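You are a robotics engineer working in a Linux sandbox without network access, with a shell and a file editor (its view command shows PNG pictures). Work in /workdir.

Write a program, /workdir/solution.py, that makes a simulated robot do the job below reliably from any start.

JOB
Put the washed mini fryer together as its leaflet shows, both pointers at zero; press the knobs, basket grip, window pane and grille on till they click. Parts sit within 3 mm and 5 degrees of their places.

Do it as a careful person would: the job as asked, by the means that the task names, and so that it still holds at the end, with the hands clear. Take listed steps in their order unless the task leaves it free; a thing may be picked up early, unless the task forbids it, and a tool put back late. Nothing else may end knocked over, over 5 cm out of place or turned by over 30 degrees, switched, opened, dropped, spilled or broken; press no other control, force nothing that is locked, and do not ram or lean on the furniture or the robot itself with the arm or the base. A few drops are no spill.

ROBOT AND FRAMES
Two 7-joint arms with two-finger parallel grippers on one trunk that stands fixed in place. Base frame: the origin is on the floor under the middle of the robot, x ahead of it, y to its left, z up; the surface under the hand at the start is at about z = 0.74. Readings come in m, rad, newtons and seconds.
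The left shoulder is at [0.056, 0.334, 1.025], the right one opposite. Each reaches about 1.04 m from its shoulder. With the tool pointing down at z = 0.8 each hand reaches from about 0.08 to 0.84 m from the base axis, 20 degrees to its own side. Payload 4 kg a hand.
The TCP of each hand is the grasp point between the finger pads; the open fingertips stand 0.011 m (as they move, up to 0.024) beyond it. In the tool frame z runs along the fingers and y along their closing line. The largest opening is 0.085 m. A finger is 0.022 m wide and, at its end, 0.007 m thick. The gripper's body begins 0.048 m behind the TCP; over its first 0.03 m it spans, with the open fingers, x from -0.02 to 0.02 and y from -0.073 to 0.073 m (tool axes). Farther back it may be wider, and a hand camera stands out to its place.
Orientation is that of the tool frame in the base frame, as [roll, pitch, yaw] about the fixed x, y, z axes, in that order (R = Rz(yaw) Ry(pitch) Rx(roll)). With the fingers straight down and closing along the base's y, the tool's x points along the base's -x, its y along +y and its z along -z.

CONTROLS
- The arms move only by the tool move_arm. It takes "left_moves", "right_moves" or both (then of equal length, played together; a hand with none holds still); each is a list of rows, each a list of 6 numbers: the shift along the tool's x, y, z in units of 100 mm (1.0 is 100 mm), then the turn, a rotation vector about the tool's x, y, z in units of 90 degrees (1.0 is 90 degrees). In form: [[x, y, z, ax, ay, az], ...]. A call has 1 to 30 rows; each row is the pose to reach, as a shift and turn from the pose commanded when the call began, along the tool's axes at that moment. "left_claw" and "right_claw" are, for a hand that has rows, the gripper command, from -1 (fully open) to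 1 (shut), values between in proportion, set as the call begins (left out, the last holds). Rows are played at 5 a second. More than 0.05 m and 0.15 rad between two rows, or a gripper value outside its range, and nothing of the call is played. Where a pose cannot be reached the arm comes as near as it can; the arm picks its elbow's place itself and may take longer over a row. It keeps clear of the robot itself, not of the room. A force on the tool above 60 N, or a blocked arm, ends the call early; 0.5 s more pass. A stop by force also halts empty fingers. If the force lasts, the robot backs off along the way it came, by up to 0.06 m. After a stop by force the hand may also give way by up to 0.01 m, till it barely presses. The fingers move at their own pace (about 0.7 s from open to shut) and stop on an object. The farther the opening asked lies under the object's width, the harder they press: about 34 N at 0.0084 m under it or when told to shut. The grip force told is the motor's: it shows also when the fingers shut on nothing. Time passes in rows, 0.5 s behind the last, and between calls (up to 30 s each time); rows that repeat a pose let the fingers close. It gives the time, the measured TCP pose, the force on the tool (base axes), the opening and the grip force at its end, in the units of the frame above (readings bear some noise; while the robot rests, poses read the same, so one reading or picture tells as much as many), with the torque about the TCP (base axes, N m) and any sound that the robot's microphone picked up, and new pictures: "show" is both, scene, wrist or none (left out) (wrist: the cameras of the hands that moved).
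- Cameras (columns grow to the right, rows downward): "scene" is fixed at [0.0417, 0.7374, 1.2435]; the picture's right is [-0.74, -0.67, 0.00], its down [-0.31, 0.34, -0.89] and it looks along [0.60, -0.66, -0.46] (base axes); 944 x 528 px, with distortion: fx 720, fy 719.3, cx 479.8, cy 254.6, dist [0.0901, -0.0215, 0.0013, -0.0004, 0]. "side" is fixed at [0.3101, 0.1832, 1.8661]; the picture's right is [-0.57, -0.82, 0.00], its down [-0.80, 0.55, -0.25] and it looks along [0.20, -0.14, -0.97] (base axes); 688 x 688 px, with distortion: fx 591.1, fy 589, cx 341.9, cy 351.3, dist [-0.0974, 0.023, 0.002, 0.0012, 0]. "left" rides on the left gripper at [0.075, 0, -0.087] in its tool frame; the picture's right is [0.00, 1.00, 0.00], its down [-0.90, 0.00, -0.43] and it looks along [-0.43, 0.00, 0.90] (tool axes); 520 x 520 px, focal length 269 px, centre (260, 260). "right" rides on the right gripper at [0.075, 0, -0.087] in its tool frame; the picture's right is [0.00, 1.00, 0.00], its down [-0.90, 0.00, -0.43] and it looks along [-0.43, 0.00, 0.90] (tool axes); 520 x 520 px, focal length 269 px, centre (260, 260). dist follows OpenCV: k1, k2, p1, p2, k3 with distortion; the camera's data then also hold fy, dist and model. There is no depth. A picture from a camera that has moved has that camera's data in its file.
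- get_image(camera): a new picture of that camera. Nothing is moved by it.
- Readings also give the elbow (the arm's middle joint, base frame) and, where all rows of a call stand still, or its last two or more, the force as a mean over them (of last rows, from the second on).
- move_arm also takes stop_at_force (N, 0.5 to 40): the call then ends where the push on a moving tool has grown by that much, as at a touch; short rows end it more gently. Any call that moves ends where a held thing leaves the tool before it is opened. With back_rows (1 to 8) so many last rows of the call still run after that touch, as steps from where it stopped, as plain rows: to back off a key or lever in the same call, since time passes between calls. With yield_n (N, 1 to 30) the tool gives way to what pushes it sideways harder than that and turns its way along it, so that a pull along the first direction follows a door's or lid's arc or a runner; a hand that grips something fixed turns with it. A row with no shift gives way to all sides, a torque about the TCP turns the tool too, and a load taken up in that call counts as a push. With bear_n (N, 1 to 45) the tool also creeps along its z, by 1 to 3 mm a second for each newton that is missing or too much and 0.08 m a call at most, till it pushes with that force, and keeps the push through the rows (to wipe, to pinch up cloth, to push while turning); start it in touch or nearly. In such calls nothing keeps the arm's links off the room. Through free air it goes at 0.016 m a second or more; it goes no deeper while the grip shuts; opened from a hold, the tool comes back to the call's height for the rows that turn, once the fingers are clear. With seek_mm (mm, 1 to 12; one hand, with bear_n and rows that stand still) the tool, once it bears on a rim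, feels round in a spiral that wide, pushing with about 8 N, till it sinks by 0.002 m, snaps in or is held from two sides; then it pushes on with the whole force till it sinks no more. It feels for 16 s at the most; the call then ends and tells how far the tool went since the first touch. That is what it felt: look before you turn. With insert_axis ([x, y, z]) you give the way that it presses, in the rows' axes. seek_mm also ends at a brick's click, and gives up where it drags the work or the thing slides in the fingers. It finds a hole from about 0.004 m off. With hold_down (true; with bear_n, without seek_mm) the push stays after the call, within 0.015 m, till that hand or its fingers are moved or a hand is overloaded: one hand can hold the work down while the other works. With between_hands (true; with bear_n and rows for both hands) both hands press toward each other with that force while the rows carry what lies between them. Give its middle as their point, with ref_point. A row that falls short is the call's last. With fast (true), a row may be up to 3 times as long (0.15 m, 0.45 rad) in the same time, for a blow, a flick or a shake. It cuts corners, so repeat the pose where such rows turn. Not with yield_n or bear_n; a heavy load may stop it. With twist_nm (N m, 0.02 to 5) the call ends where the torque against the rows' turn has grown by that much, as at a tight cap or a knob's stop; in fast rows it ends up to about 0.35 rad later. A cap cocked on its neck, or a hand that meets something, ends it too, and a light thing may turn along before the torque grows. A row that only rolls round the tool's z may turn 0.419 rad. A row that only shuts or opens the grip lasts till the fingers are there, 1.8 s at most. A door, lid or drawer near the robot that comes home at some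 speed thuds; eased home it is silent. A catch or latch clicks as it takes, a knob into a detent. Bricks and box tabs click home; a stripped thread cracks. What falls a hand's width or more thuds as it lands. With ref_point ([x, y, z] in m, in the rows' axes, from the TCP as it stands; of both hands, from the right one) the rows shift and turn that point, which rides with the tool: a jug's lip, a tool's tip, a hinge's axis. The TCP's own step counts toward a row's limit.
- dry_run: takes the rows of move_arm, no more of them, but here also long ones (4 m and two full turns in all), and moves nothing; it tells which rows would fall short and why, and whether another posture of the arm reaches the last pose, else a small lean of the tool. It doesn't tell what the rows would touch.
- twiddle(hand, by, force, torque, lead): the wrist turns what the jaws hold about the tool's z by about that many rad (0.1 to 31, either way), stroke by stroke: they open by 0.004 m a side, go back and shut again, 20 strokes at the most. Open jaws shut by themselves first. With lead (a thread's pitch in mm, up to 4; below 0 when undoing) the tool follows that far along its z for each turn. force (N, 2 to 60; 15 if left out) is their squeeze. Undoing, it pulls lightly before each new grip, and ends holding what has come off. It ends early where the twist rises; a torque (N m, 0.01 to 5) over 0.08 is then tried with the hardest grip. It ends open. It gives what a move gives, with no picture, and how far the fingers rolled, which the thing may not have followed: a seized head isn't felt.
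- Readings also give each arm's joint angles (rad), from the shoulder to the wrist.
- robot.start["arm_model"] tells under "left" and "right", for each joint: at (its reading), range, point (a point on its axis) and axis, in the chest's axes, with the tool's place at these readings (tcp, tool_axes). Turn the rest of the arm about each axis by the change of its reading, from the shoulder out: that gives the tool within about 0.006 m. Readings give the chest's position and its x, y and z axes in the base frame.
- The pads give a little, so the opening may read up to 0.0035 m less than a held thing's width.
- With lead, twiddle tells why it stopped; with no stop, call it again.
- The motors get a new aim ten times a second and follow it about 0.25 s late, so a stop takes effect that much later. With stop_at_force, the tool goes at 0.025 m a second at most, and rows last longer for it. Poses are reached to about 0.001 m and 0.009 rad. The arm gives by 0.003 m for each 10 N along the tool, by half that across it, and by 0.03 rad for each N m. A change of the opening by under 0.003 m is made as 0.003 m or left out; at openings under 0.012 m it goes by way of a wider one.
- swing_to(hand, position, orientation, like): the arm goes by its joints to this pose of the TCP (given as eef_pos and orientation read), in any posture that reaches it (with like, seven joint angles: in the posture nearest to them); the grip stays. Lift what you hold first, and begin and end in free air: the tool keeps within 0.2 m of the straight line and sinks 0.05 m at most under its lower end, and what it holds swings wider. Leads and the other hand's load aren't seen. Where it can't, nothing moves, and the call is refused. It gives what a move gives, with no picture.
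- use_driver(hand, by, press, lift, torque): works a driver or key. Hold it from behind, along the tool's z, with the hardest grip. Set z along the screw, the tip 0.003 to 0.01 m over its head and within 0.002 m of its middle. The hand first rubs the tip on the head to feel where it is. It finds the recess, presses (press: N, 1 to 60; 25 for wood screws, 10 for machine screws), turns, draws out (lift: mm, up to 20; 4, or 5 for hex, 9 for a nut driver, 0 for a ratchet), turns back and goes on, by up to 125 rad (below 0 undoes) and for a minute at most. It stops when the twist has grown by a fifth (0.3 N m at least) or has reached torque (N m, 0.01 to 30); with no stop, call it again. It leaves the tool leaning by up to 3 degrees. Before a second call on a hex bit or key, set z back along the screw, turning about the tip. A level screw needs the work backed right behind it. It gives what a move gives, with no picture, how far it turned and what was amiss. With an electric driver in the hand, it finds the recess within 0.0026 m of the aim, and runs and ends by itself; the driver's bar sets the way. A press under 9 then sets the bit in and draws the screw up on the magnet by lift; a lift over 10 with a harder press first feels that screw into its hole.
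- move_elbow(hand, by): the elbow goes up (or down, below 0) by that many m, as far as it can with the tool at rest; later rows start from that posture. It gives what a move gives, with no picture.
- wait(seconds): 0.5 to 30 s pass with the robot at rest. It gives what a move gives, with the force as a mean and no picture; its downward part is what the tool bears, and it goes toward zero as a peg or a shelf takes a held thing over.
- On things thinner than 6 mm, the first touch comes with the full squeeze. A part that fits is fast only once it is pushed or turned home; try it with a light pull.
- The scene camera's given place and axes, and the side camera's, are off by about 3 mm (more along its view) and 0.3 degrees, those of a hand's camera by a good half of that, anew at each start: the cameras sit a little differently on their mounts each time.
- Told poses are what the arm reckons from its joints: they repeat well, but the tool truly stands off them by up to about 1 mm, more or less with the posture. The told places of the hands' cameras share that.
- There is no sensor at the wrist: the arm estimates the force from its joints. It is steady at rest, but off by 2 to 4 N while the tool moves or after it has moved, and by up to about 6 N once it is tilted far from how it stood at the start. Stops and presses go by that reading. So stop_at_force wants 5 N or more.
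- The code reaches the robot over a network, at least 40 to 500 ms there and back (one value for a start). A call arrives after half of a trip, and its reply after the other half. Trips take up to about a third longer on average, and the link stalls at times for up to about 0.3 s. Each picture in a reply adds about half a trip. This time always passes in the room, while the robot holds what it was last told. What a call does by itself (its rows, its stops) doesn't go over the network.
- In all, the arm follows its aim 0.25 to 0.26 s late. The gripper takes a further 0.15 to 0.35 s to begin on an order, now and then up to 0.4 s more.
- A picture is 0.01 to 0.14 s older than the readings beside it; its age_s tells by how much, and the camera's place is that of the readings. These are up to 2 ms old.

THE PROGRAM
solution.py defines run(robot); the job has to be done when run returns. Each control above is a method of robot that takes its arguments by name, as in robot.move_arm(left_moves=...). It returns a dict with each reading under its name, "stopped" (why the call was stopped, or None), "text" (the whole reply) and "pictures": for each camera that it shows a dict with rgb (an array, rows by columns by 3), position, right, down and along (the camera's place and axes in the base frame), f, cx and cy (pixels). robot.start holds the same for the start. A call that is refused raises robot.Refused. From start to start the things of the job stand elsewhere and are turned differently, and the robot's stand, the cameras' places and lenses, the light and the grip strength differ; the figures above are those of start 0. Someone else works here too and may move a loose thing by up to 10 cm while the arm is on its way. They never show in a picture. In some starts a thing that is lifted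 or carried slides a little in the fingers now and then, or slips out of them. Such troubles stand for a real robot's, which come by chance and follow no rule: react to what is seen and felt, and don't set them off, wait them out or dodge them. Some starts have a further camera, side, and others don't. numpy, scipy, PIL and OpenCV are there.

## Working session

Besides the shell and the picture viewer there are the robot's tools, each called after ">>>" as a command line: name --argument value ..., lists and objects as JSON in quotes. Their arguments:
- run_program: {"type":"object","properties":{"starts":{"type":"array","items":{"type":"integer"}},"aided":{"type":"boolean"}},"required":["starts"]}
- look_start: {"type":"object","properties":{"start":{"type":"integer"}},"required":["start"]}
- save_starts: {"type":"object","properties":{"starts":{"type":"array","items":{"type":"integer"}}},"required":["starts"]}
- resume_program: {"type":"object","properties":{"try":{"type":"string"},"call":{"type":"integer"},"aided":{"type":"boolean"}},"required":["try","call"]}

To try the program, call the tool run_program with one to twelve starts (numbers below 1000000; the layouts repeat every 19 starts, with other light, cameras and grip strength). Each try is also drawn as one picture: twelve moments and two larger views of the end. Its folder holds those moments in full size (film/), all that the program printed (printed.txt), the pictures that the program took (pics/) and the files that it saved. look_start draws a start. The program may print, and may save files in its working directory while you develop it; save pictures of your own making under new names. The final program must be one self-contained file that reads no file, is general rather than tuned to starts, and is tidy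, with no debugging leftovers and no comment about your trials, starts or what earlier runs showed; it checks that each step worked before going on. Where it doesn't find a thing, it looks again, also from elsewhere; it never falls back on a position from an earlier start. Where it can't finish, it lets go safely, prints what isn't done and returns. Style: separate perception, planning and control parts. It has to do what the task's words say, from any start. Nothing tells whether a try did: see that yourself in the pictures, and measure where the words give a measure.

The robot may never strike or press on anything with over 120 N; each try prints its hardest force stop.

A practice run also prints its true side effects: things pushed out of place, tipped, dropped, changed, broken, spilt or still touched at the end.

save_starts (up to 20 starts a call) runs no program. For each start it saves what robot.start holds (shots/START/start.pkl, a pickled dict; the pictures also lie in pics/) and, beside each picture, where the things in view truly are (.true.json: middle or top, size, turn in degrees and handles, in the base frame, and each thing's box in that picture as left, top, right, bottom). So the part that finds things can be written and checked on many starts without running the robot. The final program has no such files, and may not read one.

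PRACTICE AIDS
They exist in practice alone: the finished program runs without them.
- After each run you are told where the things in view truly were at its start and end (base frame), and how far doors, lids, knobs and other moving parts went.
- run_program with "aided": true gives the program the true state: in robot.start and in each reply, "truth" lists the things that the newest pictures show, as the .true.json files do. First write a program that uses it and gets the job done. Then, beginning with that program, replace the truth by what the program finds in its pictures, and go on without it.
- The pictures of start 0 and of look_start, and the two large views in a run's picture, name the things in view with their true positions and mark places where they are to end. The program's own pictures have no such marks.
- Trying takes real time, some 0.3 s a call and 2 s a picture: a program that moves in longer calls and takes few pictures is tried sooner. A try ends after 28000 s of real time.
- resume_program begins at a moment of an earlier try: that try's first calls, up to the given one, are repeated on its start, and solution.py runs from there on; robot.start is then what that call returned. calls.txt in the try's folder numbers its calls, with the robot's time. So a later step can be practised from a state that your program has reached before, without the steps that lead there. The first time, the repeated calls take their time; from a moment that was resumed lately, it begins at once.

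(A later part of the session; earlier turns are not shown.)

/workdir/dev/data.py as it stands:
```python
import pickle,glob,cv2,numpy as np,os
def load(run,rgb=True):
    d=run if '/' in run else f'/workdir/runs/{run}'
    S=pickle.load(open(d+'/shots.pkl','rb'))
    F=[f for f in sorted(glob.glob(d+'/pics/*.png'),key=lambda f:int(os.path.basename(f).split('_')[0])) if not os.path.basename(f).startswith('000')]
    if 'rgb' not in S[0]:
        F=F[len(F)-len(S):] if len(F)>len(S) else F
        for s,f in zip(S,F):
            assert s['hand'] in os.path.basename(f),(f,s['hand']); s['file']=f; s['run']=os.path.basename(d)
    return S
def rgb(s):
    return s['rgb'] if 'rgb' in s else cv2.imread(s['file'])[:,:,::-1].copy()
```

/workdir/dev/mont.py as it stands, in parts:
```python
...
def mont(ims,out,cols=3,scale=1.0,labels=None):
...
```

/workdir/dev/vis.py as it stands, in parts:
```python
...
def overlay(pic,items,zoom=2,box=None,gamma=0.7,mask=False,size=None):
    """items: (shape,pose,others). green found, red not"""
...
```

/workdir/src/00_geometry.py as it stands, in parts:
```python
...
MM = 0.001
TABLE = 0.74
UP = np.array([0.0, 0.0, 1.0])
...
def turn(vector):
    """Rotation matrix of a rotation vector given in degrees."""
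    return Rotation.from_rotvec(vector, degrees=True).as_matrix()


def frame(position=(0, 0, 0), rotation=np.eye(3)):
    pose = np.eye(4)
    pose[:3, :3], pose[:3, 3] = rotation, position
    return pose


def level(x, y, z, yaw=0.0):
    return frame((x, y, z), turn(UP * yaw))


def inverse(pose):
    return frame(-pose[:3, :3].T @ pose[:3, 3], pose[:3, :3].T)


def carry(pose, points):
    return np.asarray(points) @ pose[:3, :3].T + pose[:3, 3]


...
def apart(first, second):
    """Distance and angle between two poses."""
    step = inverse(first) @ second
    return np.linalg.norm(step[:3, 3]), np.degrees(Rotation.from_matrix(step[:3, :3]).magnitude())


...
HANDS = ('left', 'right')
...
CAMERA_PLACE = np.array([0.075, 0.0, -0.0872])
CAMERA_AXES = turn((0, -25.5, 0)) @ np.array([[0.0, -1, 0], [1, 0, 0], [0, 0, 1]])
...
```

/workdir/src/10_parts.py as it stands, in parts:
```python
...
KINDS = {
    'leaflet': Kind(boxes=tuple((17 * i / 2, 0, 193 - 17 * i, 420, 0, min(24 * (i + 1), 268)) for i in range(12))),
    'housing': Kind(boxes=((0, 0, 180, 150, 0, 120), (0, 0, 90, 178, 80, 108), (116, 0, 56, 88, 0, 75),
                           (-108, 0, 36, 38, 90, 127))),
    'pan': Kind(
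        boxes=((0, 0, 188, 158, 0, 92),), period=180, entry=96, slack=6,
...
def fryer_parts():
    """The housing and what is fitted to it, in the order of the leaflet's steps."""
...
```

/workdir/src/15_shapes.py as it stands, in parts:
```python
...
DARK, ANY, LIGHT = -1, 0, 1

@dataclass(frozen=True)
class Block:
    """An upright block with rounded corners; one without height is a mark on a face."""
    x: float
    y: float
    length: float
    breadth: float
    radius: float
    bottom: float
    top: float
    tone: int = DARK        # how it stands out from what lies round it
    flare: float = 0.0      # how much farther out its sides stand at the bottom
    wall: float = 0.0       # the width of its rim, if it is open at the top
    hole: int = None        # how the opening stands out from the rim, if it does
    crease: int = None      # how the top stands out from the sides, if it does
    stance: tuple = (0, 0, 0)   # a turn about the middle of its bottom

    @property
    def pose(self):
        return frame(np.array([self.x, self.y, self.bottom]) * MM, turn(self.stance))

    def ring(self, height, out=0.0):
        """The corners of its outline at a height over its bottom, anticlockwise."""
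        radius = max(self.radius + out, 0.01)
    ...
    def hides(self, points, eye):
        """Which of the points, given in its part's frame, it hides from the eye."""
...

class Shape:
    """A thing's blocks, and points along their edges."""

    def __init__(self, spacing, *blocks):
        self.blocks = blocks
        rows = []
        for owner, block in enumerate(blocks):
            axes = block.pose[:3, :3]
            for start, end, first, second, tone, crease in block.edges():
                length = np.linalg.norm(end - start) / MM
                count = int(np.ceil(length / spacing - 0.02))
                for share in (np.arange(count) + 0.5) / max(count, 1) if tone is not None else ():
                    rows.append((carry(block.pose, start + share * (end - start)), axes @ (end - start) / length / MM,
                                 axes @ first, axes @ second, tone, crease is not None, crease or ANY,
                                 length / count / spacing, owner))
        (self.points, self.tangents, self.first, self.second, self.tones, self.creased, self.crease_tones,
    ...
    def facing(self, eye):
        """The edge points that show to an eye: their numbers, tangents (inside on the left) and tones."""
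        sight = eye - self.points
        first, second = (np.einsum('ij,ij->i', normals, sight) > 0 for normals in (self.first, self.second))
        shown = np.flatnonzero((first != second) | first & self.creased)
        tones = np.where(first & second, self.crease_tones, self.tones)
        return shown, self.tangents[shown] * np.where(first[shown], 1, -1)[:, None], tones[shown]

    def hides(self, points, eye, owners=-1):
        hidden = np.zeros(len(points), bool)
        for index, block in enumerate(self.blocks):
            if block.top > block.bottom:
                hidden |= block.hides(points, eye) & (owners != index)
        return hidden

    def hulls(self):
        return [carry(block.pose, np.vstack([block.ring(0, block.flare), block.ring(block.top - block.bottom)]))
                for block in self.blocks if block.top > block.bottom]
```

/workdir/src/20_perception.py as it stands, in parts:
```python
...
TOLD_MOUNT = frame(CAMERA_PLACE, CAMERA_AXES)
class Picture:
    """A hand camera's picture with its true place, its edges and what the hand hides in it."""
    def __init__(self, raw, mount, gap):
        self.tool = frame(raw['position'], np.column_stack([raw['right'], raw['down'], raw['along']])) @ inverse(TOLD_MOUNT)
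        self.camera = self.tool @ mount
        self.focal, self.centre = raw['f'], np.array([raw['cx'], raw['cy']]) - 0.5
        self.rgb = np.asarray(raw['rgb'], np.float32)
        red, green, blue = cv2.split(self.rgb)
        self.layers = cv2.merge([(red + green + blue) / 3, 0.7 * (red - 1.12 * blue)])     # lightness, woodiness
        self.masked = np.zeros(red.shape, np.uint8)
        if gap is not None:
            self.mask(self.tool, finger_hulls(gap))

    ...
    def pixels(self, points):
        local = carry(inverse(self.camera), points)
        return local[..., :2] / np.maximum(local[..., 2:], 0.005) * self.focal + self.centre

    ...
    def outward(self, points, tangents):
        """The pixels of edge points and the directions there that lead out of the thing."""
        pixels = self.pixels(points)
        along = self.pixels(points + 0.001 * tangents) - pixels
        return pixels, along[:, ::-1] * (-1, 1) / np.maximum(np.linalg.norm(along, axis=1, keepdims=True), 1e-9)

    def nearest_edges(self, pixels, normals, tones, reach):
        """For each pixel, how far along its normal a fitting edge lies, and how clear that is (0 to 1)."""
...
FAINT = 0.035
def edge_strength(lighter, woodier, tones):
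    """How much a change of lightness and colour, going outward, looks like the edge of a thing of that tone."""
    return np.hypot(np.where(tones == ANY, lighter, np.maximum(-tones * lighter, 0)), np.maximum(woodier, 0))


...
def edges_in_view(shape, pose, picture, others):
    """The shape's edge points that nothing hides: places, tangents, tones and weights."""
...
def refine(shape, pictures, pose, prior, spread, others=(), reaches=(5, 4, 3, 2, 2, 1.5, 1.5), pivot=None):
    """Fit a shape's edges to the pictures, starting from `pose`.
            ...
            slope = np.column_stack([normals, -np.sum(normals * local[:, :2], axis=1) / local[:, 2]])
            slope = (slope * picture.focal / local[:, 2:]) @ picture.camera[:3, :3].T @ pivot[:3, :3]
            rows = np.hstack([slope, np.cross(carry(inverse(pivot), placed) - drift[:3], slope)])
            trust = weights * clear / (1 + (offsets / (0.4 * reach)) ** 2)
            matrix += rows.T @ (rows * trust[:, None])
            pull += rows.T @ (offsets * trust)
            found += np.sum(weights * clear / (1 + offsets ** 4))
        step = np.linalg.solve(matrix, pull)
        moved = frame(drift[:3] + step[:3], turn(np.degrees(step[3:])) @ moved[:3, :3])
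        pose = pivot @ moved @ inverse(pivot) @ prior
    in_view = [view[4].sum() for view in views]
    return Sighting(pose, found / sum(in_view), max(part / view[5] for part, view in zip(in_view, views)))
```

View /workdir/v/m.png

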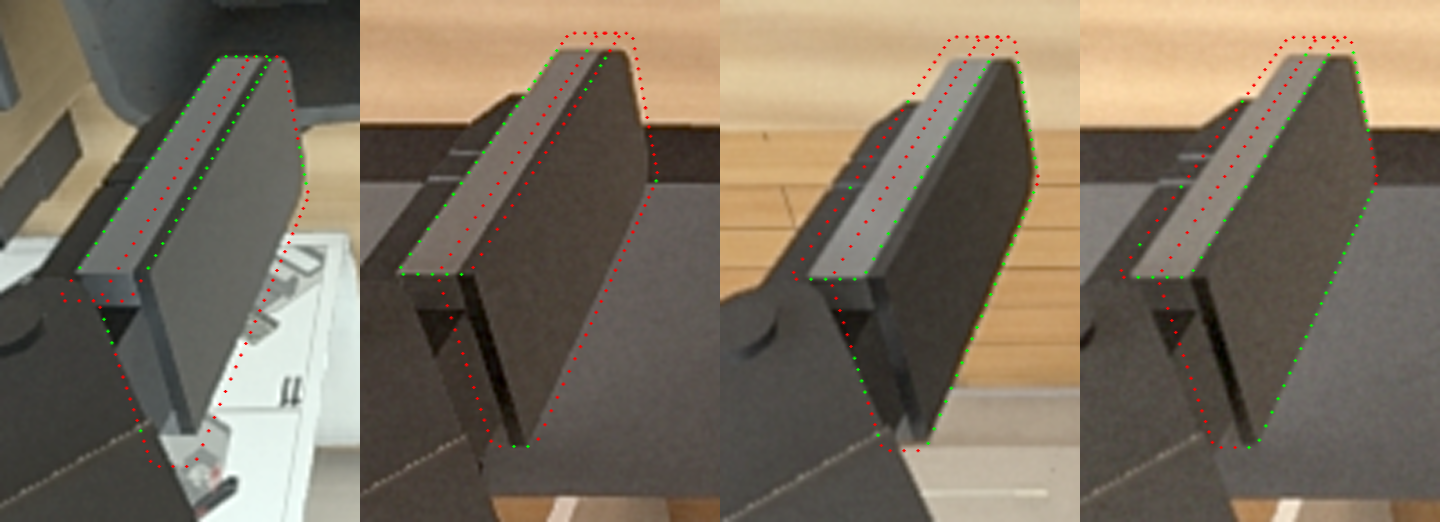

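```bash
cd /workdir; python - <<'EOF'
p='src/15_shapes.py'; s=open(p).read()
s=s.replace('''class Shape:
    """A thing's blocks, and points along their edges."""

    def __init__(self, spacing, *blocks):
        self.blocks = blocks
        rows = []
        for owner, block in enumerate(blocks):
''','''@dataclass(frozen=True)
class Stroke:
    """A line that is seen from the side `normal`, with a face of the given tone on its left."""
    corners: tuple
    normal: tuple
    tone: int
    pose = np.eye(4)

    def edges(self):
        corners = np.array(self.corners) * MM
        for start, end in zip(corners, corners[1:]):
            yield start, end, np.array(self.normal), 0 * UP, self.tone, None


class Shape:
    """A thing's blocks, and points along their edges."""

    def __init__(self, spacing, *pieces):
        self.solids = {index: piece for index, piece in enumerate(pieces)
                       if isinstance(piece, Block) and piece.top > piece.bottom}
        rows = []
        for owner, block in enumerate(pieces):
''')
s=s.replace('''        for index, block in enumerate(self.blocks):
            if block.top > block.bottom:
                hidden |= block.hides(points, eye) & (owners != index)
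''','''        for index, block in self.solids.items():
            hidden |= block.hides(points, eye) & (owners != index)
''')
s=s.replace("for block in self.blocks if block.top > block.bottom]","for block in self.solids.values()]")
open(p,'w').write(s)
EOF
cat >> dev/vis.py <<'EOF'

def fit_params(make,P,free,groups,iters=4,psig=1.0,reach=2.0,verbose=True,first=(4,3,2,2,1.5,1.5)):
    """groups: dicts pics, pose, prior, spread, others, [pivot]. P dict of params"""
    P=dict(P); P0=dict(P)
    for it in range(iters):
        sh=make(P); D=[]
        for k in free:
            for e in (0.01,-0.01,0.001,-0.001):
                s2=make({**P,k:P[k]+e})
                if len(s2.points)==len(sh.points) and abs(s2.points-sh.points).max()<abs(e)*MM*6: break
            else: print('no deriv',k); s2=sh
            D.append((s2.points-sh.points)/e)
        D=np.array(D); n=len(free); H=np.eye(n)/psig**2*len(groups)**.5; g=np.array([P0[k]-P[k] for k in free])/psig**2*len(groups)**.5; sup=[]
        index={tuple(p):i for i,p in enumerate(np.hstack([sh.points,abs(sh.tangents)]))}
        for G in groups:
            piv=G.get('pivot',G['prior'])
            s=refine(sh,G['pics'],G['pose'],G['prior'],G['spread'],G.get('others',()),first if it==0 else (2,1.5,1.5),piv); G['pose']=pose=s.pose; G['support']=s.support; G['seen']=s.seen; sup.append(s.support)
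            st=1/(np.array(G['spread'],float)*np.repeat((MM,np.pi/180),3))**2
            moved=inverse(piv)@pose@inverse(G['prior'])@piv; drift=np.concatenate([moved[:3,3],Rotation.from_matrix(moved[:3,:3]).as_rotvec()]); G['drift']=drift*np.repeat((1e3,180/np.pi),3)
            A=np.zeros((6+n,6+n)); b=np.zeros(6+n); A[:6,:6]=np.diag(st); b[:6]=-st*drift
            for pic in G['pics']:
                pts,tan,tones,w,_=edges_in_view(sh,pose,pic,G.get('others',()))
                if len(pts)<4: continue
                ids=[index[tuple(p)] for p in np.hstack([pts,abs(tan)])]
                placed=carry(pose,pts); px,nr=pic.outward(placed,tan@pose[:3,:3].T); o,c=pic.nearest_edges(px,nr,tones,reach)
                local=carry(inverse(pic.camera),placed); sl=np.column_stack([nr,-np.sum(nr*local[:,:2],1)/local[:,2]]); sw=(sl*pic.focal/local[:,2:])@pic.camera[:3,:3].T
                sp=sw@piv[:3,:3]; rows=np.hstack([sp,np.cross(carry(inverse(piv),placed)-drift[:3],sp),np.einsum('ij,kij->ik',sw@pose[:3,:3],D[:,ids])])
                t=w*c/(1+(o/(0.5*reach))**2); A+=rows.T@(rows*t[:,None]); b+=rows.T@(o*t)
            K=A[6:,:6]@np.linalg.inv(A[:6,:6]); H+=A[6:,6:]-K@A[:6,6:]; g+=b[6:]-K@b[:6]
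        d=np.linalg.solve(H,g)*1.3
        for k,x in zip(free,d): P[k]+=x
        if verbose and it in (0,iters-1): print(it,'support %.3f min %.2f'%(np.mean(sup),np.min(sup)),'maxstep %.2f'%abs(d).max())
    print({k:round(float(P[k]),2) for k in P})
    dr=np.array([G['drift'] for G in groups]); print('drift mean',dr.mean(0).round(2),'sd',dr.std(0).round(2))
    return P
EOF
cat > dev/c1.py <<'EOF'
from vis import *
import glob
R=[]
for i in range(19):
    s=pickle.load(open(f'/workdir/shots/{i}/start.pkl','rb'))
    R+=[s['pictures'][h] for h in HANDS]
for d in sorted(glob.glob('/workdir/runs/01[24]*')):
    S=load(d)
    for h in HANDS:
        s=[s for s in S if s['hand']==h][1]; s['rgb']=rgb(s); R.append(s)
def fingers(p):
    B=[]; yi,yo,tip,rear,far,face,near,tip2=[p[k] for k in 'yi yo tip rear far face near tip2'.split()]
    for s in (1,-1):
        for pts,nrm,tone in ((((near,yi,tip-2),(near,yi,rear),(near,yo,rear),(near,yo,tip-12)),(1,0,0),LIGHT),
                     (((near,yo,tip),(near,face+.5,tip)),(1,0,0),DARK),
                     (((9,face,tip2),(far+2,face,tip2)),(0,-1,0),DARK),(((far,face,tip2-2),(far,face,rear+2)),(0,-1,0),DARK)):
            B.append(Stroke([(x,s*y,z) for x,y,z in pts[::s]],np.array(nrm)*(1,s,1),tone))
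    return Shape(1.5,*B)
P=dict(yi=44,yo=50,tip=9.5,rear=-25,far=-11,face=42.5,near=11,tip2=9.5)
sh=fingers(P); G=[]
for r in R:
    pic=Picture(r,TOLD_MOUNT,None); T=pic.tool
    best=max((refine(sh,[pic],T@frame(np.array(d)*MM),T,(3,3,3,.1,.1,.1),pivot=pic.camera,reaches=(4,3,2,2,1.5)) for d in product((-3,0,3),(-3,0,3),(0,))),key=lambda s:s.support)
    G.append(dict(pics=[pic],pose=best.pose,prior=T,spread=(1.6,1.6,1.6,.1,.1,.1),pivot=pic.camera))
P=fit_params(fingers,P,list(P),G,10,psig=5); sh=fingers(P)
print(np.sort([g['support'] for g in G])[:8].round(2))
mont([overlay(G[k]['pics'][0],[(sh,G[k]['pose'],[])],3.0,(85,285,185,430) if k%2 else (335,285,435,430)) for k in (0,39,44,51,int(np.argmin([g['support'] for g in G])))],'/workdir/v/m.png',5)
EOF
cd dev; time python c1.py
```

```text
0 support 0.582 min 0.37 maxstep 2.21
9 support 0.839 min 0.42 maxstep 0.41
{'yi': 44.08, 'yo': 49.26, 'tip': 8.24, 'rear': -25.53, 'far': -7.1, 'face': 40.45, 'near': 10.36, 'tip2': 6.83}
drift mean [-0.28 -0.   -0.04 -0.   -0.01 -0.  ] sd [1.19 1.17 2.61 0.02 0.05 0.06]
[0.42 0.42 0.48 0.63 0.69 0.72 0.76 0.76]
real	0m12.038s
user	0m11.109s
sys	0m1.007s
```

View /workdir/v/m.png

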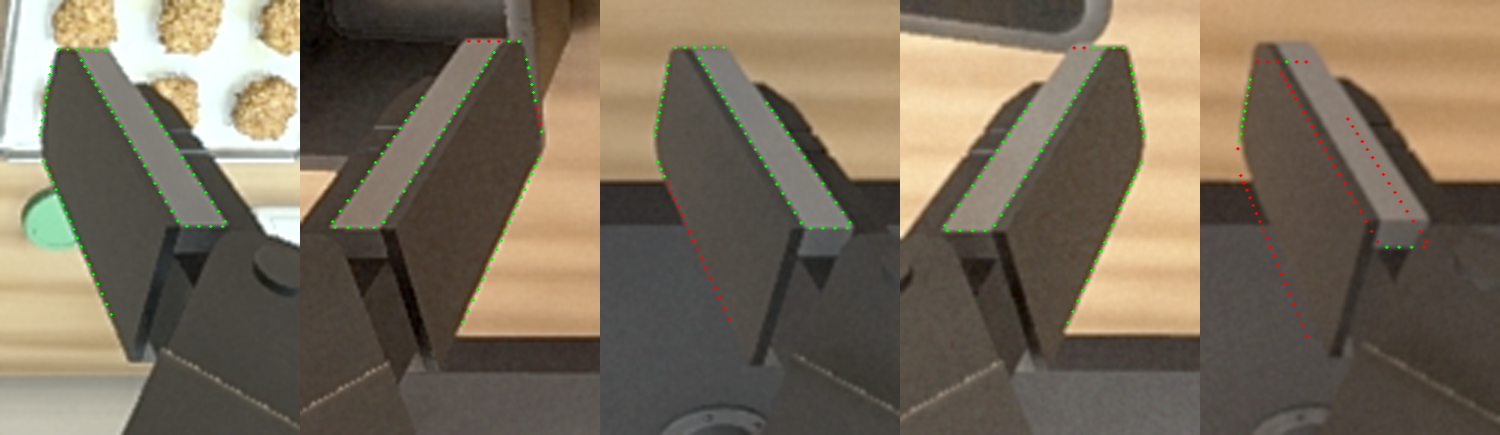

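```bash
cd /workdir; cat >> src/20_perception.py <<'EOF'


# ======================================================================================
# Perception: searching
# ======================================================================================

DIRECTIONS = 16


def edge_maps(picture, slack):
    """For each tone and outward direction, how well an edge fits within `slack` pixels of each pixel."""
    smooth = cv2.GaussianBlur(picture.layers, None, 0.8)
    across, down = (cv2.Sobel(smooth, -1, dx, 1 - dx, scale=1 / 8) / (smooth[..., :1] + 30) for dx in (1, 0))
    disc = cv2.getStructuringElement(cv2.MORPH_ELLIPSE, (2 * slack + 1,) * 2)
    maps = np.zeros((3, DIRECTIONS, *picture.masked.shape), np.float32)
    for direction in range(DIRECTIONS):
        cos, sin = (float(function(2 * np.pi * direction / DIRECTIONS)) for function in (np.cos, np.sin))
        outward, sideways = cos * across + sin * down, cos * down - sin * across
        askew = 1.3 * np.hypot(sideways[..., 0], sideways[..., 1])
        for tone in (DARK, ANY, LIGHT):
            contrast = np.maximum(edge_strength(outward[..., 0], outward[..., 1], np.array(tone)) - askew, 0) ** 2
            clear = contrast / (contrast + FAINT ** 2)
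            maps[tone, direction] = cv2.dilate(cv2.GaussianBlur(clear, None, 0.7), disc)
    maps -= 0.7 * maps[ANY].mean(axis=0)
    maps[..., picture.masked > 0] = maps[..., [0, -1], :] = maps[..., [0, -1]] = UNSEEN
    return maps


UNSEEN = 0.12


def rate(shape, pictures, pose, shifts, slack, count=64):
    """How well the shape's edges fit at `pose`, moved by each of the `shifts`."""
    total = np.zeros(len(shifts))
    for picture in pictures:
        if slack not in picture.maps:
            picture.maps[slack] = edge_maps(picture, slack)
        maps = picture.maps[slack]
        shown, tangents, tones = shape.facing(carry(inverse(pose), picture.eye))
        marks = np.cumsum(shape.weights[shown])
        chosen = np.searchsorted(marks, (np.arange(count) + 0.5) / count * marks[-1])
        points = carry(pose, shape.points[shown[chosen]])
        normals = picture.outward(points, tangents[chosen] @ pose[:3, :3].T)[1]
        directions = np.round(np.arctan2(normals[:, 1], normals[:, 0]) / 2 / np.pi * DIRECTIONS).astype(int)
        local = (carry(inverse(picture.camera), points).T[:, None].astype(np.float32)
                 + (shifts @ picture.camera[:3, :3]).T[:, :, None].astype(np.float32))
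        scale = np.float32(picture.focal) / np.maximum(local[2], 0.005)
        columns, rows = (np.clip(local[axis] * scale + np.float32(picture.centre[axis] + 0.5), 0, maps.shape[3 - axis] - 1).astype(np.int32)
                         for axis in (0, 1))
        layer = (tones[chosen] % 3 * DIRECTIONS + directions % DIRECTIONS) * maps.shape[2]
        total += maps.ravel()[(rows + layer.astype(np.int32)) * maps.shape[3] + columns].mean(axis=1) - UNSEEN
    return total


def grid(*ranges):
    """All the shifts within (reach, step) in mm along each axis."""
    return np.array(list(product(*(np.arange(-reach, reach + step / 2, step) for reach, step in ranges)))) * MM
EOF
sed -i 's/        if gap is not None:\n            self.mask/X/; s/        self.masked = np.zeros(red.shape, np.uint8)/        self.masked, self.maps = np.zeros(red.shape, np.uint8), {}/' src/20_perception.py
python - <<'EOF'
p='dev/c1.py'; s=open(p).read()
s=s[:s.index("P=dict(")].replace("(far+2,face,tip2)),(0,-1,0),DARK),(((far,face,tip2-2)","(far+2,face,tip2)),(0,-1,0),DARK),(((far,face,tip2-2)")
s+='''P=dict(yi=44.1,yo=49.7,tip=9.3,rear=-25.2,far=-11,face=42.5,near=11,tip2=9.3)
P=dict(yi=44.08, yo=49.26, tip=8.24, rear=-25.53, far=-7.1, face=40.45, near=10.36, tip2=6.83)
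sh=fingers(P); G=[]
for r in R:
    pic=Picture(r,TOLD_MOUNT,None); T=pic.tool; sft=grid((5,.5),(5,.5),(9,1))@pic.camera[:3,:3].T
    sc=rate(sh,[pic],T,sft,1); pic.maps={}
    best=refine(sh,[pic],frame(sft[sc.argmax()])@T,T,(3,3,4,.1,.1,.1),pivot=pic.camera,reaches=(2,2,1.5))
    G.append(dict(pics=[pic],pose=best.pose,prior=T,spread=(1.5,1.5,3,.1,.1,.1),pivot=pic.camera))
P=fit_params(fingers,P,list(P),G,10,psig=5); sh=fingers(P)
print(np.sort([g['support'] for g in G])[:8].round(2))
P.update(far=-11,face=42.5,tip2=P['tip'],near=11)
P=fit_params(fingers,P,['yi','yo','tip','rear','tip2','far'],G,15,psig=5); sh=fingers(P)
print(np.sort([g['support'] for g in G])[:8].round(2))
print(np.array([g['drift'][:3] for g in G]).T.round(1))
pickle.dump(P,open('/tmp/fp.pkl','wb'))
'''
open(p,'w').write(s)
EOF
cd dev; time python c1.py
```

```text
0 support 0.888 min 0.74 maxstep 3.28
9 support 0.859 min 0.64 maxstep 0.36
{'yi': 43.61, 'yo': 48.74, 'tip': 7.33, 'rear': -26.08, 'far': -6.15, 'face': 40.01, 'near': 11.08, 'tip2': 5.86}
drift mean [-0.26  0.   -0.09 -0.   -0.01 -0.  ] sd [1.12 1.08 2.65 0.02 0.05 0.06]
[0.64 0.68 0.7  0.74 0.76 0.77 0.78 0.78]
0 support 0.716 min 0.58 maxstep 0.46
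14 support 0.730 min 0.46 maxstep 0.02
{'yi': 44.56, 'yo': 49.8, 'tip': 8.3, 'rear': -26.0, 'far': -9.88, 'face': 42.5, 'near': 11.0, 'tip2': 10.61}
drift mean [-0.36  0.77  1.79 -0.01 -0.02 -0.01] sd [1.54 1.33 3.46 0.02 0.07 0.06]
[0.46 0.48 0.52 0.54 0.54 0.55 0.56 0.56]
[[-0.3 -0.3 -1.4 -1.1  1.3  1.2 -1.4 -0.5  1.4  1.2 -1.5  0.9  0.2  0.6
  -0.  -2.4 -1.2  2.4 -1.7 -0.2 -3.1  0.7  1.4 -1.7  1.6  1.6 -1.1  0.9
   0.8  0.9 -1.2 -2.9 -0.9  1.1 -0.7  0.9  0.4 -0.5 -0.2 -2.5 -0.5 -3.3
  -1.4  3.4  0.9 -1.7  1.5 -1.   1.5 -1.4 -0.2 -0.8 -0.  -0.4 -0.8 -3.4
  -1.5  0.9  1.3 -1.1  0.2 -0.5 -2.8 -3.4  1.9  2.2 -3.3 -0.3 -1.6 -2.3]
 [ 0.8  0.5  2.7  1.   0.  -2.1  0.7  1.4  0.2 -0.5 -0.1 -2.1 -0.1  2.5
   2.  -0.3 -1.6  1.6 -0.1  1.6 -0.7  1.2  3.9 -2.8 -1.3  1.7  0.5  4.5
  -0.  -1.7  1.9  2.8 -0.2  1.5  1.9  1.6 -0.2  0.2 -1.   0.2  2.2  1.6
   1.   0.1  1.   0.7  2.7 -0.1  0.1  1.5  2.8  1.2  0.7  1.7  1.   0.2
  -0.   0.1  0.6  1.4  0.9  1.7  1.7  2.2  1.5  0.9  1.   0.9  0.4  0.1]
 [ 8.1  6.3  2.4  2.9  3.1 -1.7 -3.5 -0.3  2.3  0.3  1.4 -5.7  2.8  5.7
   1.8 -0.7 -1.4  6.1 -5.7  6.1 -3.7  0.6  6.7 -0.7  2.4 -4.1  1.7  7.4
   2.4 -0.1 -2.4 -1.8  0.9 -0.1  3.1 -2.1  2.3  0.2  2.   1.2  4.9  1.
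   6.7  0.9  3.6 -5.   3.8  0.3 -3.7  3.9  2.7  4.5  6.5  7.3  7.5  1.9
   4.8  2.1  0.5  0.7  7.3  5.6  0.3 -2.1  4.3 -2.4 -1.6  6.   5.4  1.6]]
real	0m42.447s
user	0m40.845s
sys	0m1.788s
```

```bash
cd /workdir; python - <<'EOF'
p='dev/c1.py'; s=open(p).read()
s=s[:s.index("P=dict(")].replace("(((9,face,tip2),(far+2,face,tip2))","(((6,face,tip2),(far+4,face,tip2))").replace("(far,face,tip2-2)","(far,face,tip2-4)")
s+='''P=dict(yi=43.7,yo=48.8,tip=7.5,rear=-26,far=-11,face=42.5,near=11,tip2=11.3)
sh=fingers(P); G=[]
for r in R:
    pic=Picture(r,TOLD_MOUNT,None); T=pic.tool; sft=grid((5,.5),(5,.5),(9,1))@pic.camera[:3,:3].T
    sc=rate(sh,[pic],T,sft,1); pic.maps={}
    best=refine(sh,[pic],frame(sft[sc.argmax()])@T,T,(3,3,4,.1,.1,.1),pivot=pic.camera,reaches=(2,2,1.5))
    G.append(dict(pics=[pic],pose=best.pose,prior=T,spread=(1.5,1.5,3,.1,.1,.1),pivot=pic.camera))
P=fit_params(fingers,P,['yi','yo','tip','rear'],G,8,psig=5); sh=fingers(P)
print(np.sort([g['support'] for g in G])[:8].round(2))
P=fit_params(fingers,P,['yi','yo','tip','rear','tip2'],G,8,psig=5); sh=fingers(P)
P=fit_params(fingers,P,['yi','yo','tip','rear','tip2','far'],G,8,psig=5); sh=fingers(P)
print(np.sort([g['support'] for g in G])[:8].round(2))
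pickle.dump(P,open('/tmp/fp.pkl','wb'))
# repeatability within a run
for d in sorted(glob.glob('/workdir/runs/014*'))[:6]:
  S=load(d)
  for h in HANDS:
    D=[]
    for s in [s for s in S if s['hand']==h and s['gap']>0.0843][:8]:
        s['rgb']=rgb(s); pic=Picture(s,TOLD_MOUNT,None); T=pic.tool; sft=grid((5,.5),(5,.5),(9,1))@pic.camera[:3,:3].T
        best=refine(sh,[pic],frame(sft[rate(sh,[pic],T,sft,1).argmax()])@T,T,(2,2,4,.1,.1,.1),pivot=pic.camera,reaches=(2,2,1.5,1.5))
        m=inverse(best.pose)@pic.camera; D.append([*(m[:3,3]-CAMERA_PLACE)*1e3,*Rotation.from_matrix(m[:3,:3]@CAMERA_AXES.T).as_rotvec(degrees=True),best.support])
    D=np.array(D); print(d[-2:],h[0],D.mean(0).round(2),D.std(0).round(2)[:3])
'''
open(p,'w').write(s)
EOF
cd dev; time python c1.py
```

```text
0 support 0.884 min 0.78 maxstep 0.19
7 support 0.867 min 0.71 maxstep 0.01
{'yi': 43.81, 'yo': 48.96, 'tip': 7.36, 'rear': -26.19, 'far': -11.0, 'face': 42.5, 'near': 11.0, 'tip2': 11.3}
drift mean [-0.24 -0.01  0.27 -0.   -0.01 -0.01] sd [1.09 1.08 2.62 0.02 0.05 0.06]
[0.71 0.75 0.75 0.76 0.77 0.78 0.78 0.78]
0 support 0.855 min 0.67 maxstep 0.21
7 support 0.799 min 0.58 maxstep 0.00
{'yi': 43.82, 'yo': 48.97, 'tip': 7.55, 'rear': -26.01, 'far': -11.0, 'face': 42.5, 'near': 11.0, 'tip2': 11.52}
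drift mean [-0.3   0.14  0.33 -0.   -0.02 -0.01] sd [1.26 1.15 3.04 0.02 0.06 0.05]
0 support 0.783 min 0.56 maxstep 0.88
7 support 0.736 min 0.48 maxstep 0.01
{'yi': 44.41, 'yo': 49.64, 'tip': 8.16, 'rear': -25.9, 'far': -10.11, 'face': 42.5, 'near': 11.0, 'tip2': 10.86}
drift mean [-0.36  0.7   1.45 -0.01 -0.02 -0.01] sd [1.53 1.29 3.61 0.02 0.06 0.05]
[0.48 0.5  0.53 0.54 0.56 0.56 0.57 0.57]
20 l [ 1.63 -1.34  1.13 -0.07  0.01  0.06  0.92] [0.16 0.04 0.22]
20 r [ 1.14  0.91 -1.73 -0.06  0.01  0.05  0.94] [0.08 0.12 0.08]
21 l [-0.61 -0.91  3.39  0.09  0.01 -0.07  0.9 ] [0.12 0.1  0.2 ]
21 r [ 1.46  0.74 -4.18 -0.06  0.01  0.04  0.93] [0.06 0.09 0.12]
22 l [ 1.92 -0.57 -0.58 -0.11  0.01  0.09  0.91] [0.14 0.15 0.17]
22 r [ 0.89  0.85 -0.67  0.01  0.   -0.01  0.95] [0.05 0.13 0.08]
24 l [ 2.66 -0.31 -2.98  0.04 -0.01 -0.05  0.9 ] [0.12 0.09 0.16]
24 r [ 3.13  0.43 -3.93  0.01  0.01 -0.03  0.94] [0.11 0.08 0.16]
25 l [ 1.2  -0.2  -2.67  0.01  0.02 -0.03  0.91] [0.16 0.09 0.18]
25 r [ 1.31  1.13 -1.52 -0.    0.02 -0.01  0.94] [0.09 0.14 0.12]
26 l [ 1.49 -0.27 -3.79 -0.05  0.01  0.04  0.91] [0.1  0.11 0.16]
26 r [ 0.54  0.12 -1.41 -0.04  0.01  0.01  0.93] [0.07 0.06 0.05]
real	2m4.950s
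user	2m0.960s
sys	0m4.058s
```

```bash
cd /workdir; python - <<'EOF'
p='src/20_perception.py'; s=open(p).read()
s=s.replace("""        self.tool = frame(raw['position'], np.column_stack([raw['right'], raw['down'], raw['along']])) @ inverse(TOLD_MOUNT)
""","""        axes = Rotation.from_matrix(np.column_stack([raw['right'], raw['down'], raw['along']])).as_matrix()
        self.tool = frame(raw['position'], axes) @ inverse(TOLD_MOUNT)
""")
s=s.replace("""        moved = frame(drift[:3] + step[:3], turn(np.degrees(step[3:])) @ moved[:3, :3])
""","""        moved = frame(drift[:3] + step[:3], turn(np.degrees(step[3:])) @ turn(np.degrees(drift[3:])))
""")
open(p,'w').write(s)
p='dev/c1.py'; s=open(p).read()
s=s[:s.index("# repeat")]+"print(np.array([g['drift'][:3] for g in G[38:]]).mean(0),np.array([g['drift'][:3] for g in G[:38]]).mean(0))"
open(p,'w').write(s)
EOF
cd dev; time python c1.py
```

```text
0 support 0.887 min 0.78 maxstep 0.21
7 support 0.889 min 0.77 maxstep 0.00
{'yi': 43.78, 'yo': 48.93, 'tip': 7.3, 'rear': -26.17, 'far': -11.0, 'face': 42.5, 'near': 11.0, 'tip2': 11.3}
drift mean [-0.18 -0.11  0.04  0.   -0.   -0.01] sd [1.04 1.06 2.29 0.01 0.03 0.04]
[0.77 0.79 0.81 0.81 0.81 0.82 0.82 0.82]
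0 support 0.889 min 0.77 maxstep 0.18
7 support 0.889 min 0.77 maxstep 0.00
{'yi': 43.78, 'yo': 48.93, 'tip': 7.43, 'rear': -26.04, 'far': -11.0, 'face': 42.5, 'near': 11.0, 'tip2': 11.44}
drift mean [-0.18 -0.05 -0.09 -0.   -0.   -0.01] sd [1.04 1.06 2.29 0.01 0.03 0.04]
0 support 0.889 min 0.77 maxstep 0.02
7 support 0.889 min 0.77 maxstep 0.00
{'yi': 43.77, 'yo': 48.92, 'tip': 7.44, 'rear': -26.03, 'far': -11.01, 'face': 42.5, 'near': 11.0, 'tip2': 11.45}
drift mean [-0.18 -0.05 -0.1  -0.   -0.   -0.01] sd [1.04 1.06 2.29 0.01 0.03 0.04]
[0.77 0.79 0.81 0.81 0.81 0.82 0.82 0.82]
[-0.20077975  0.09675406  0.31579616] [-0.16685307 -0.18181292 -0.45544335]
real	0m59.996s
user	0m57.889s
sys	0m2.216s
```

```bash
cd /workdir; cat >> src/20_perception.py <<'EOF'


def calibrate_mount(raw):
    """The camera's true pose on the tool, from where it sees the wide open fingers; None if it doesn't."""
    picture = Picture(raw, TOLD_MOUNT, None)
    shifts = grid((5, 0.5), (5, 0.5), (9, 1)) @ picture.camera[:3, :3].T
    guess = frame(shifts[rate(FINGER_PADS, [picture], picture.tool, shifts, 1).argmax()]) @ picture.tool
    sighting = refine(FINGER_PADS, [picture], guess, picture.tool, (2, 2, 4, 0.1, 0.1, 0.1), pivot=picture.camera,
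                      reaches=(2, 2, 1.5, 1.5))
    return inverse(sighting.pose) @ picture.camera if sighting.support > 0.65 else None
EOF
cat > src/16_models.py <<'EOF'

FINGER_PADS = Shape(1.5, *(
    Stroke([(x, side * y, z) for x, y, z in corners[::side]], np.multiply(normal, (1, side, 1)), tone)
    for side in (1, -1) for corners, normal, tone in (
        (((11, 43.8, 5.4), (11, 43.8, -26.05), (11, 48.9, -26.05), (11, 48.9, -4.6)), (1, 0, 0), LIGHT),
        (((11, 48.9, 7.4), (11, 43, 7.4)), (1, 0, 0), DARK),
        (((6, 42.5, 11.4), (-7, 42.5, 11.4)), (0, -1, 0), DARK),
        (((-11, 42.5, 7.4), (-11, 42.5, -24)), (0, -1, 0), DARK))))
EOF
cat >> dev/vis.py <<'EOF'

TRUE={'housing':'mini fryer housing','pan':'enamel oil pan','heater':'heating unit','knob':'pointer knob','basket':'small mesh basket','grip':'basket grip','cover':'mini fryer cover','pane':'window pane','pale pad':'grease filter pad','dark pad':'charcoal filter pad','grille':'vent grille','leaflet':'mini fryer leaflet'}
KINDOF={v:k for k,v in TRUE.items()}
def true_pose(t):
    z=t['centre'][2]-t['size'][2]/2
    if abs(z-TABLE)<0.0016: z=TABLE
    P=level(*t['centre'][:2],z,t['yaw']+90)
    return P@frame((-0.0095,0,0)) if t['name']=='mini fryer housing' else P
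_M={}
def mounts(run):
    fn=f'/workdir/dev/mounts/{run}.pkl'; os.makedirs('/workdir/dev/mounts',exist_ok=True)
    if run not in _M:
        if os.path.exists(fn): _M[run]=pickle.load(open(fn,'rb'))
        else:
            S=load(run); _M[run]={h:np.mean([m for m in [calibrate_mount(dict(s,rgb=rgb(s))) for s in [s for s in S if s['hand']==h and s['gap']>0.0843][:3]] if m is not None],0) for h in HANDS}
            for m in _M[run].values(): m[:3,:3]=Rotation.from_matrix(m[:3,:3]).as_matrix()
            pickle.dump(_M[run],open(fn,'wb'))
    return _M[run]
def picture(s):
    p=Picture(dict(s,rgb=rgb(s)),mounts(s['run'])[s['hand']],s['gap']); p.s=s; return p
def truths(s,kind): return [true_pose(t) for t in s['truth'] if t['name']==TRUE[kind] and t['tilt']<8]
RUNS=[os.path.basename(d) for d in sorted(glob.glob('/workdir/runs/01[24]*'))]
NAME={p.kind_name:p.name for p in fryer_parts()}
def crop(pic,pose,size,zoomto=440,gamma=0.6):
    px=pic.pixels(carry(pose,size)); lo=np.maximum(px.min(0)-8,0).astype(int); hi=np.minimum(px.max(0)+8,520).astype(int)
    return overlay(pic,[],box=(*lo,*hi),gamma=gamma,size=zoomto)
EOF
cd dev; time python - <<'EOF'
from vis import *
for r in RUNS: mounts(r)
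S=load('014_start22'); out=[]
for k in ('knob','grip','pane','grille'):
    L=[s for s in S if s['part']==NAME[k]]
    for s in (L[1],L[2],L[3],L[-1]):
        p=picture(s); T=min(truths(s,k),key=lambda T:apart(T,s['poses'][NAME[k]][0])[0]); out.append(crop(p,T,KINDS[k].corners,400))
mont(out,'/workdir/v/m.png',4)
EOF
```

```text
real	0m56.093s
user	0m53.717s
sys	0m2.411s
```

View /workdir/v/m.png

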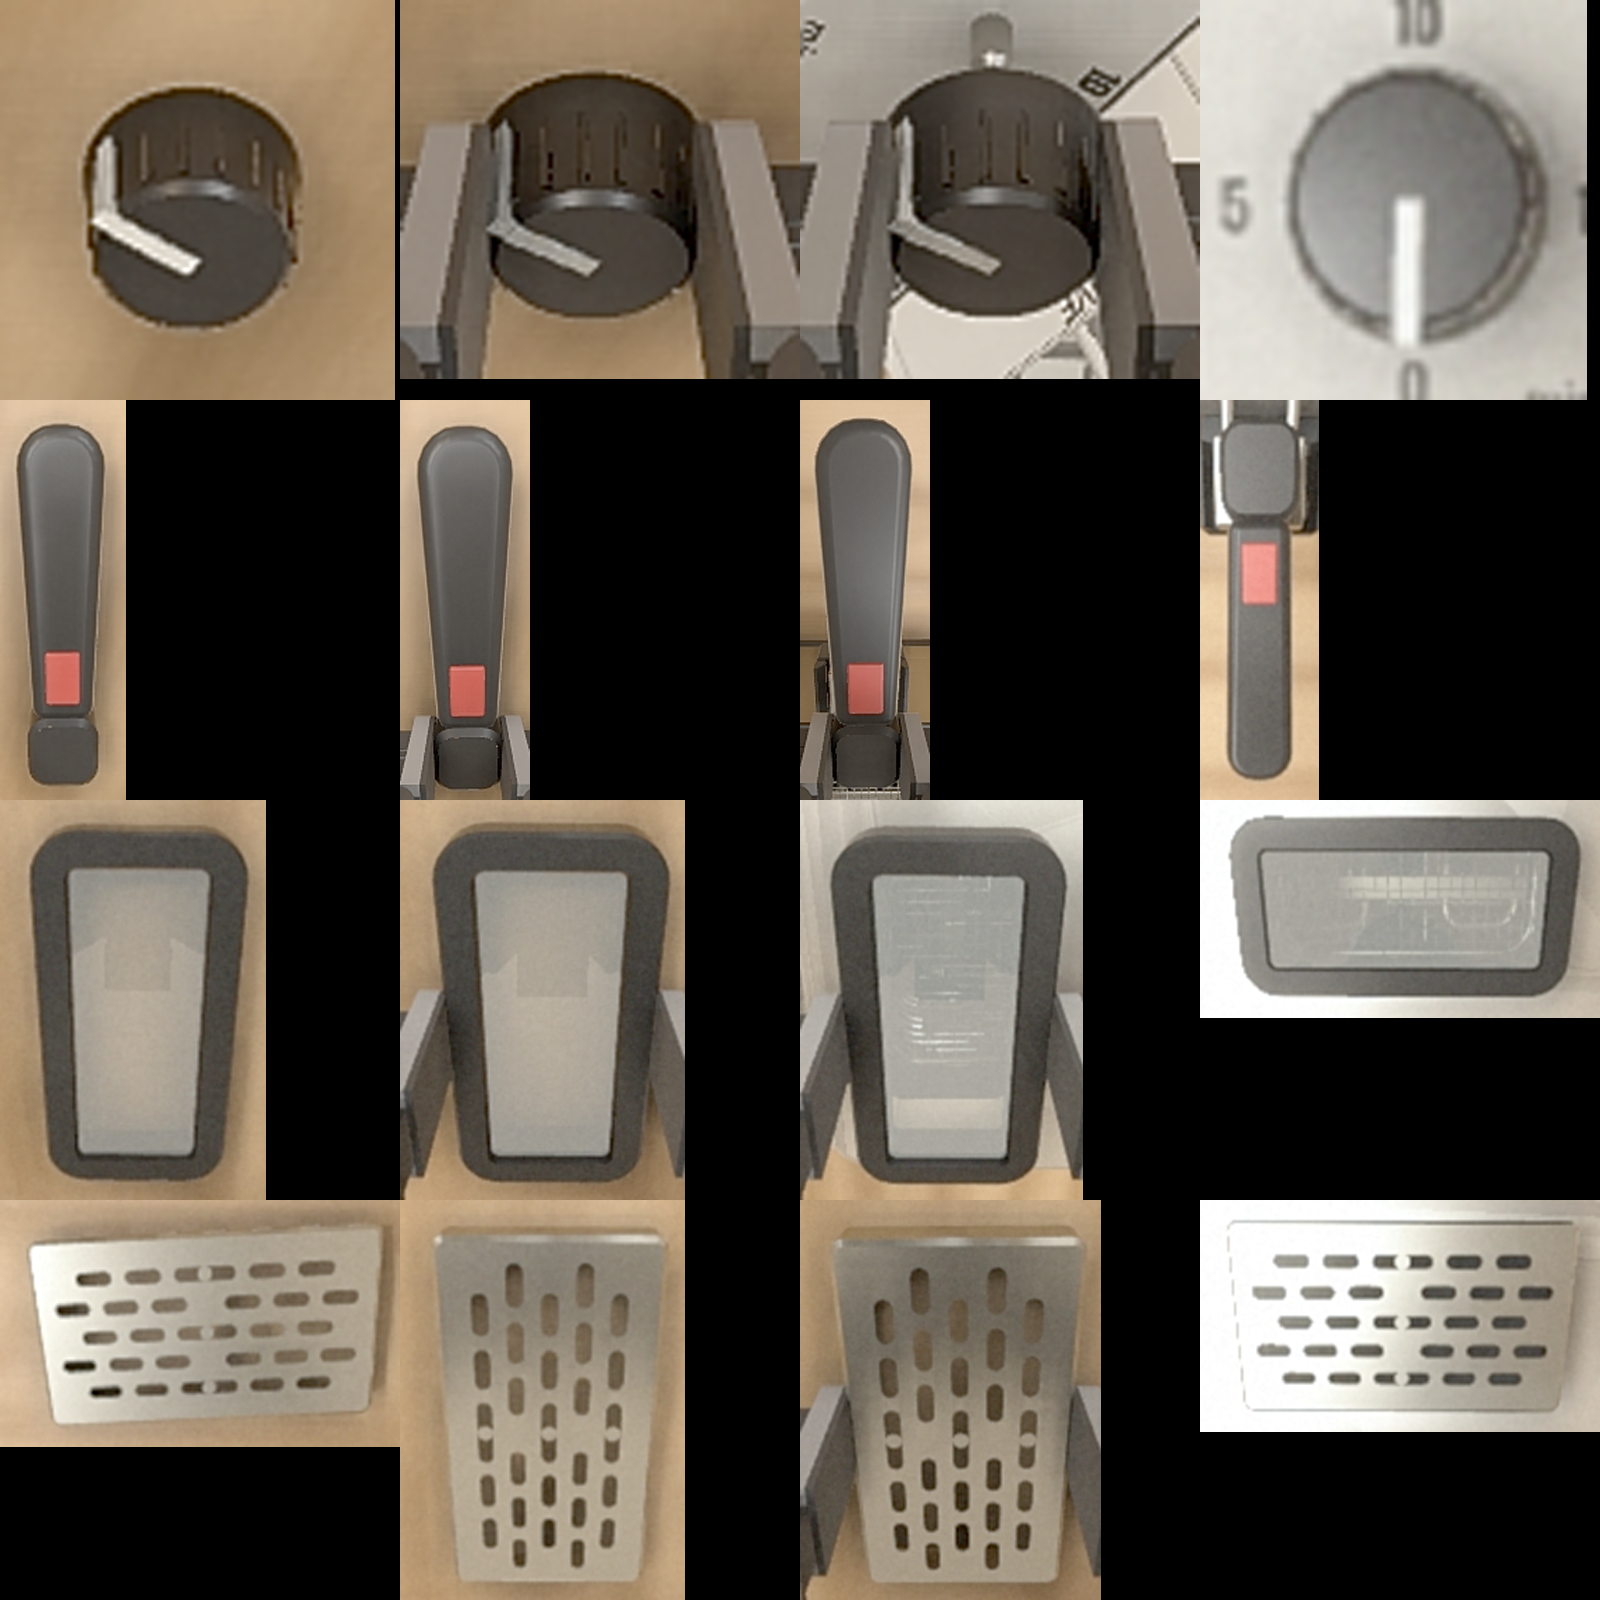

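```bash
cd /workdir/dev; time python - <<'EOF'
from vis import *
S=load('014_start26'); out=[]
def add(s,k,gamma=0.6):
    p=picture(s); T=truths(s,k)[0]; out.append(crop(p,T,KINDS[k].corners,400,gamma))
add([s for s in S if s['part'] is None][-1],'housing')
for k,ids in (('pan',(0,1,-1)),('heater',(0,1,3,-1)),('basket',(0,1,3,-1)),('cover',(0,1,3,-1))):
    L=[s for s in S if s['part']==NAME[k]]
    for i in ids: add(L[i],k,0.6 if k in('pan','heater') else 1.0)
mont(out,'/workdir/v/m.png',4)
EOF
```

```text
real	0m0.710s
user	0m0.778s
sys	0m0.117s
```

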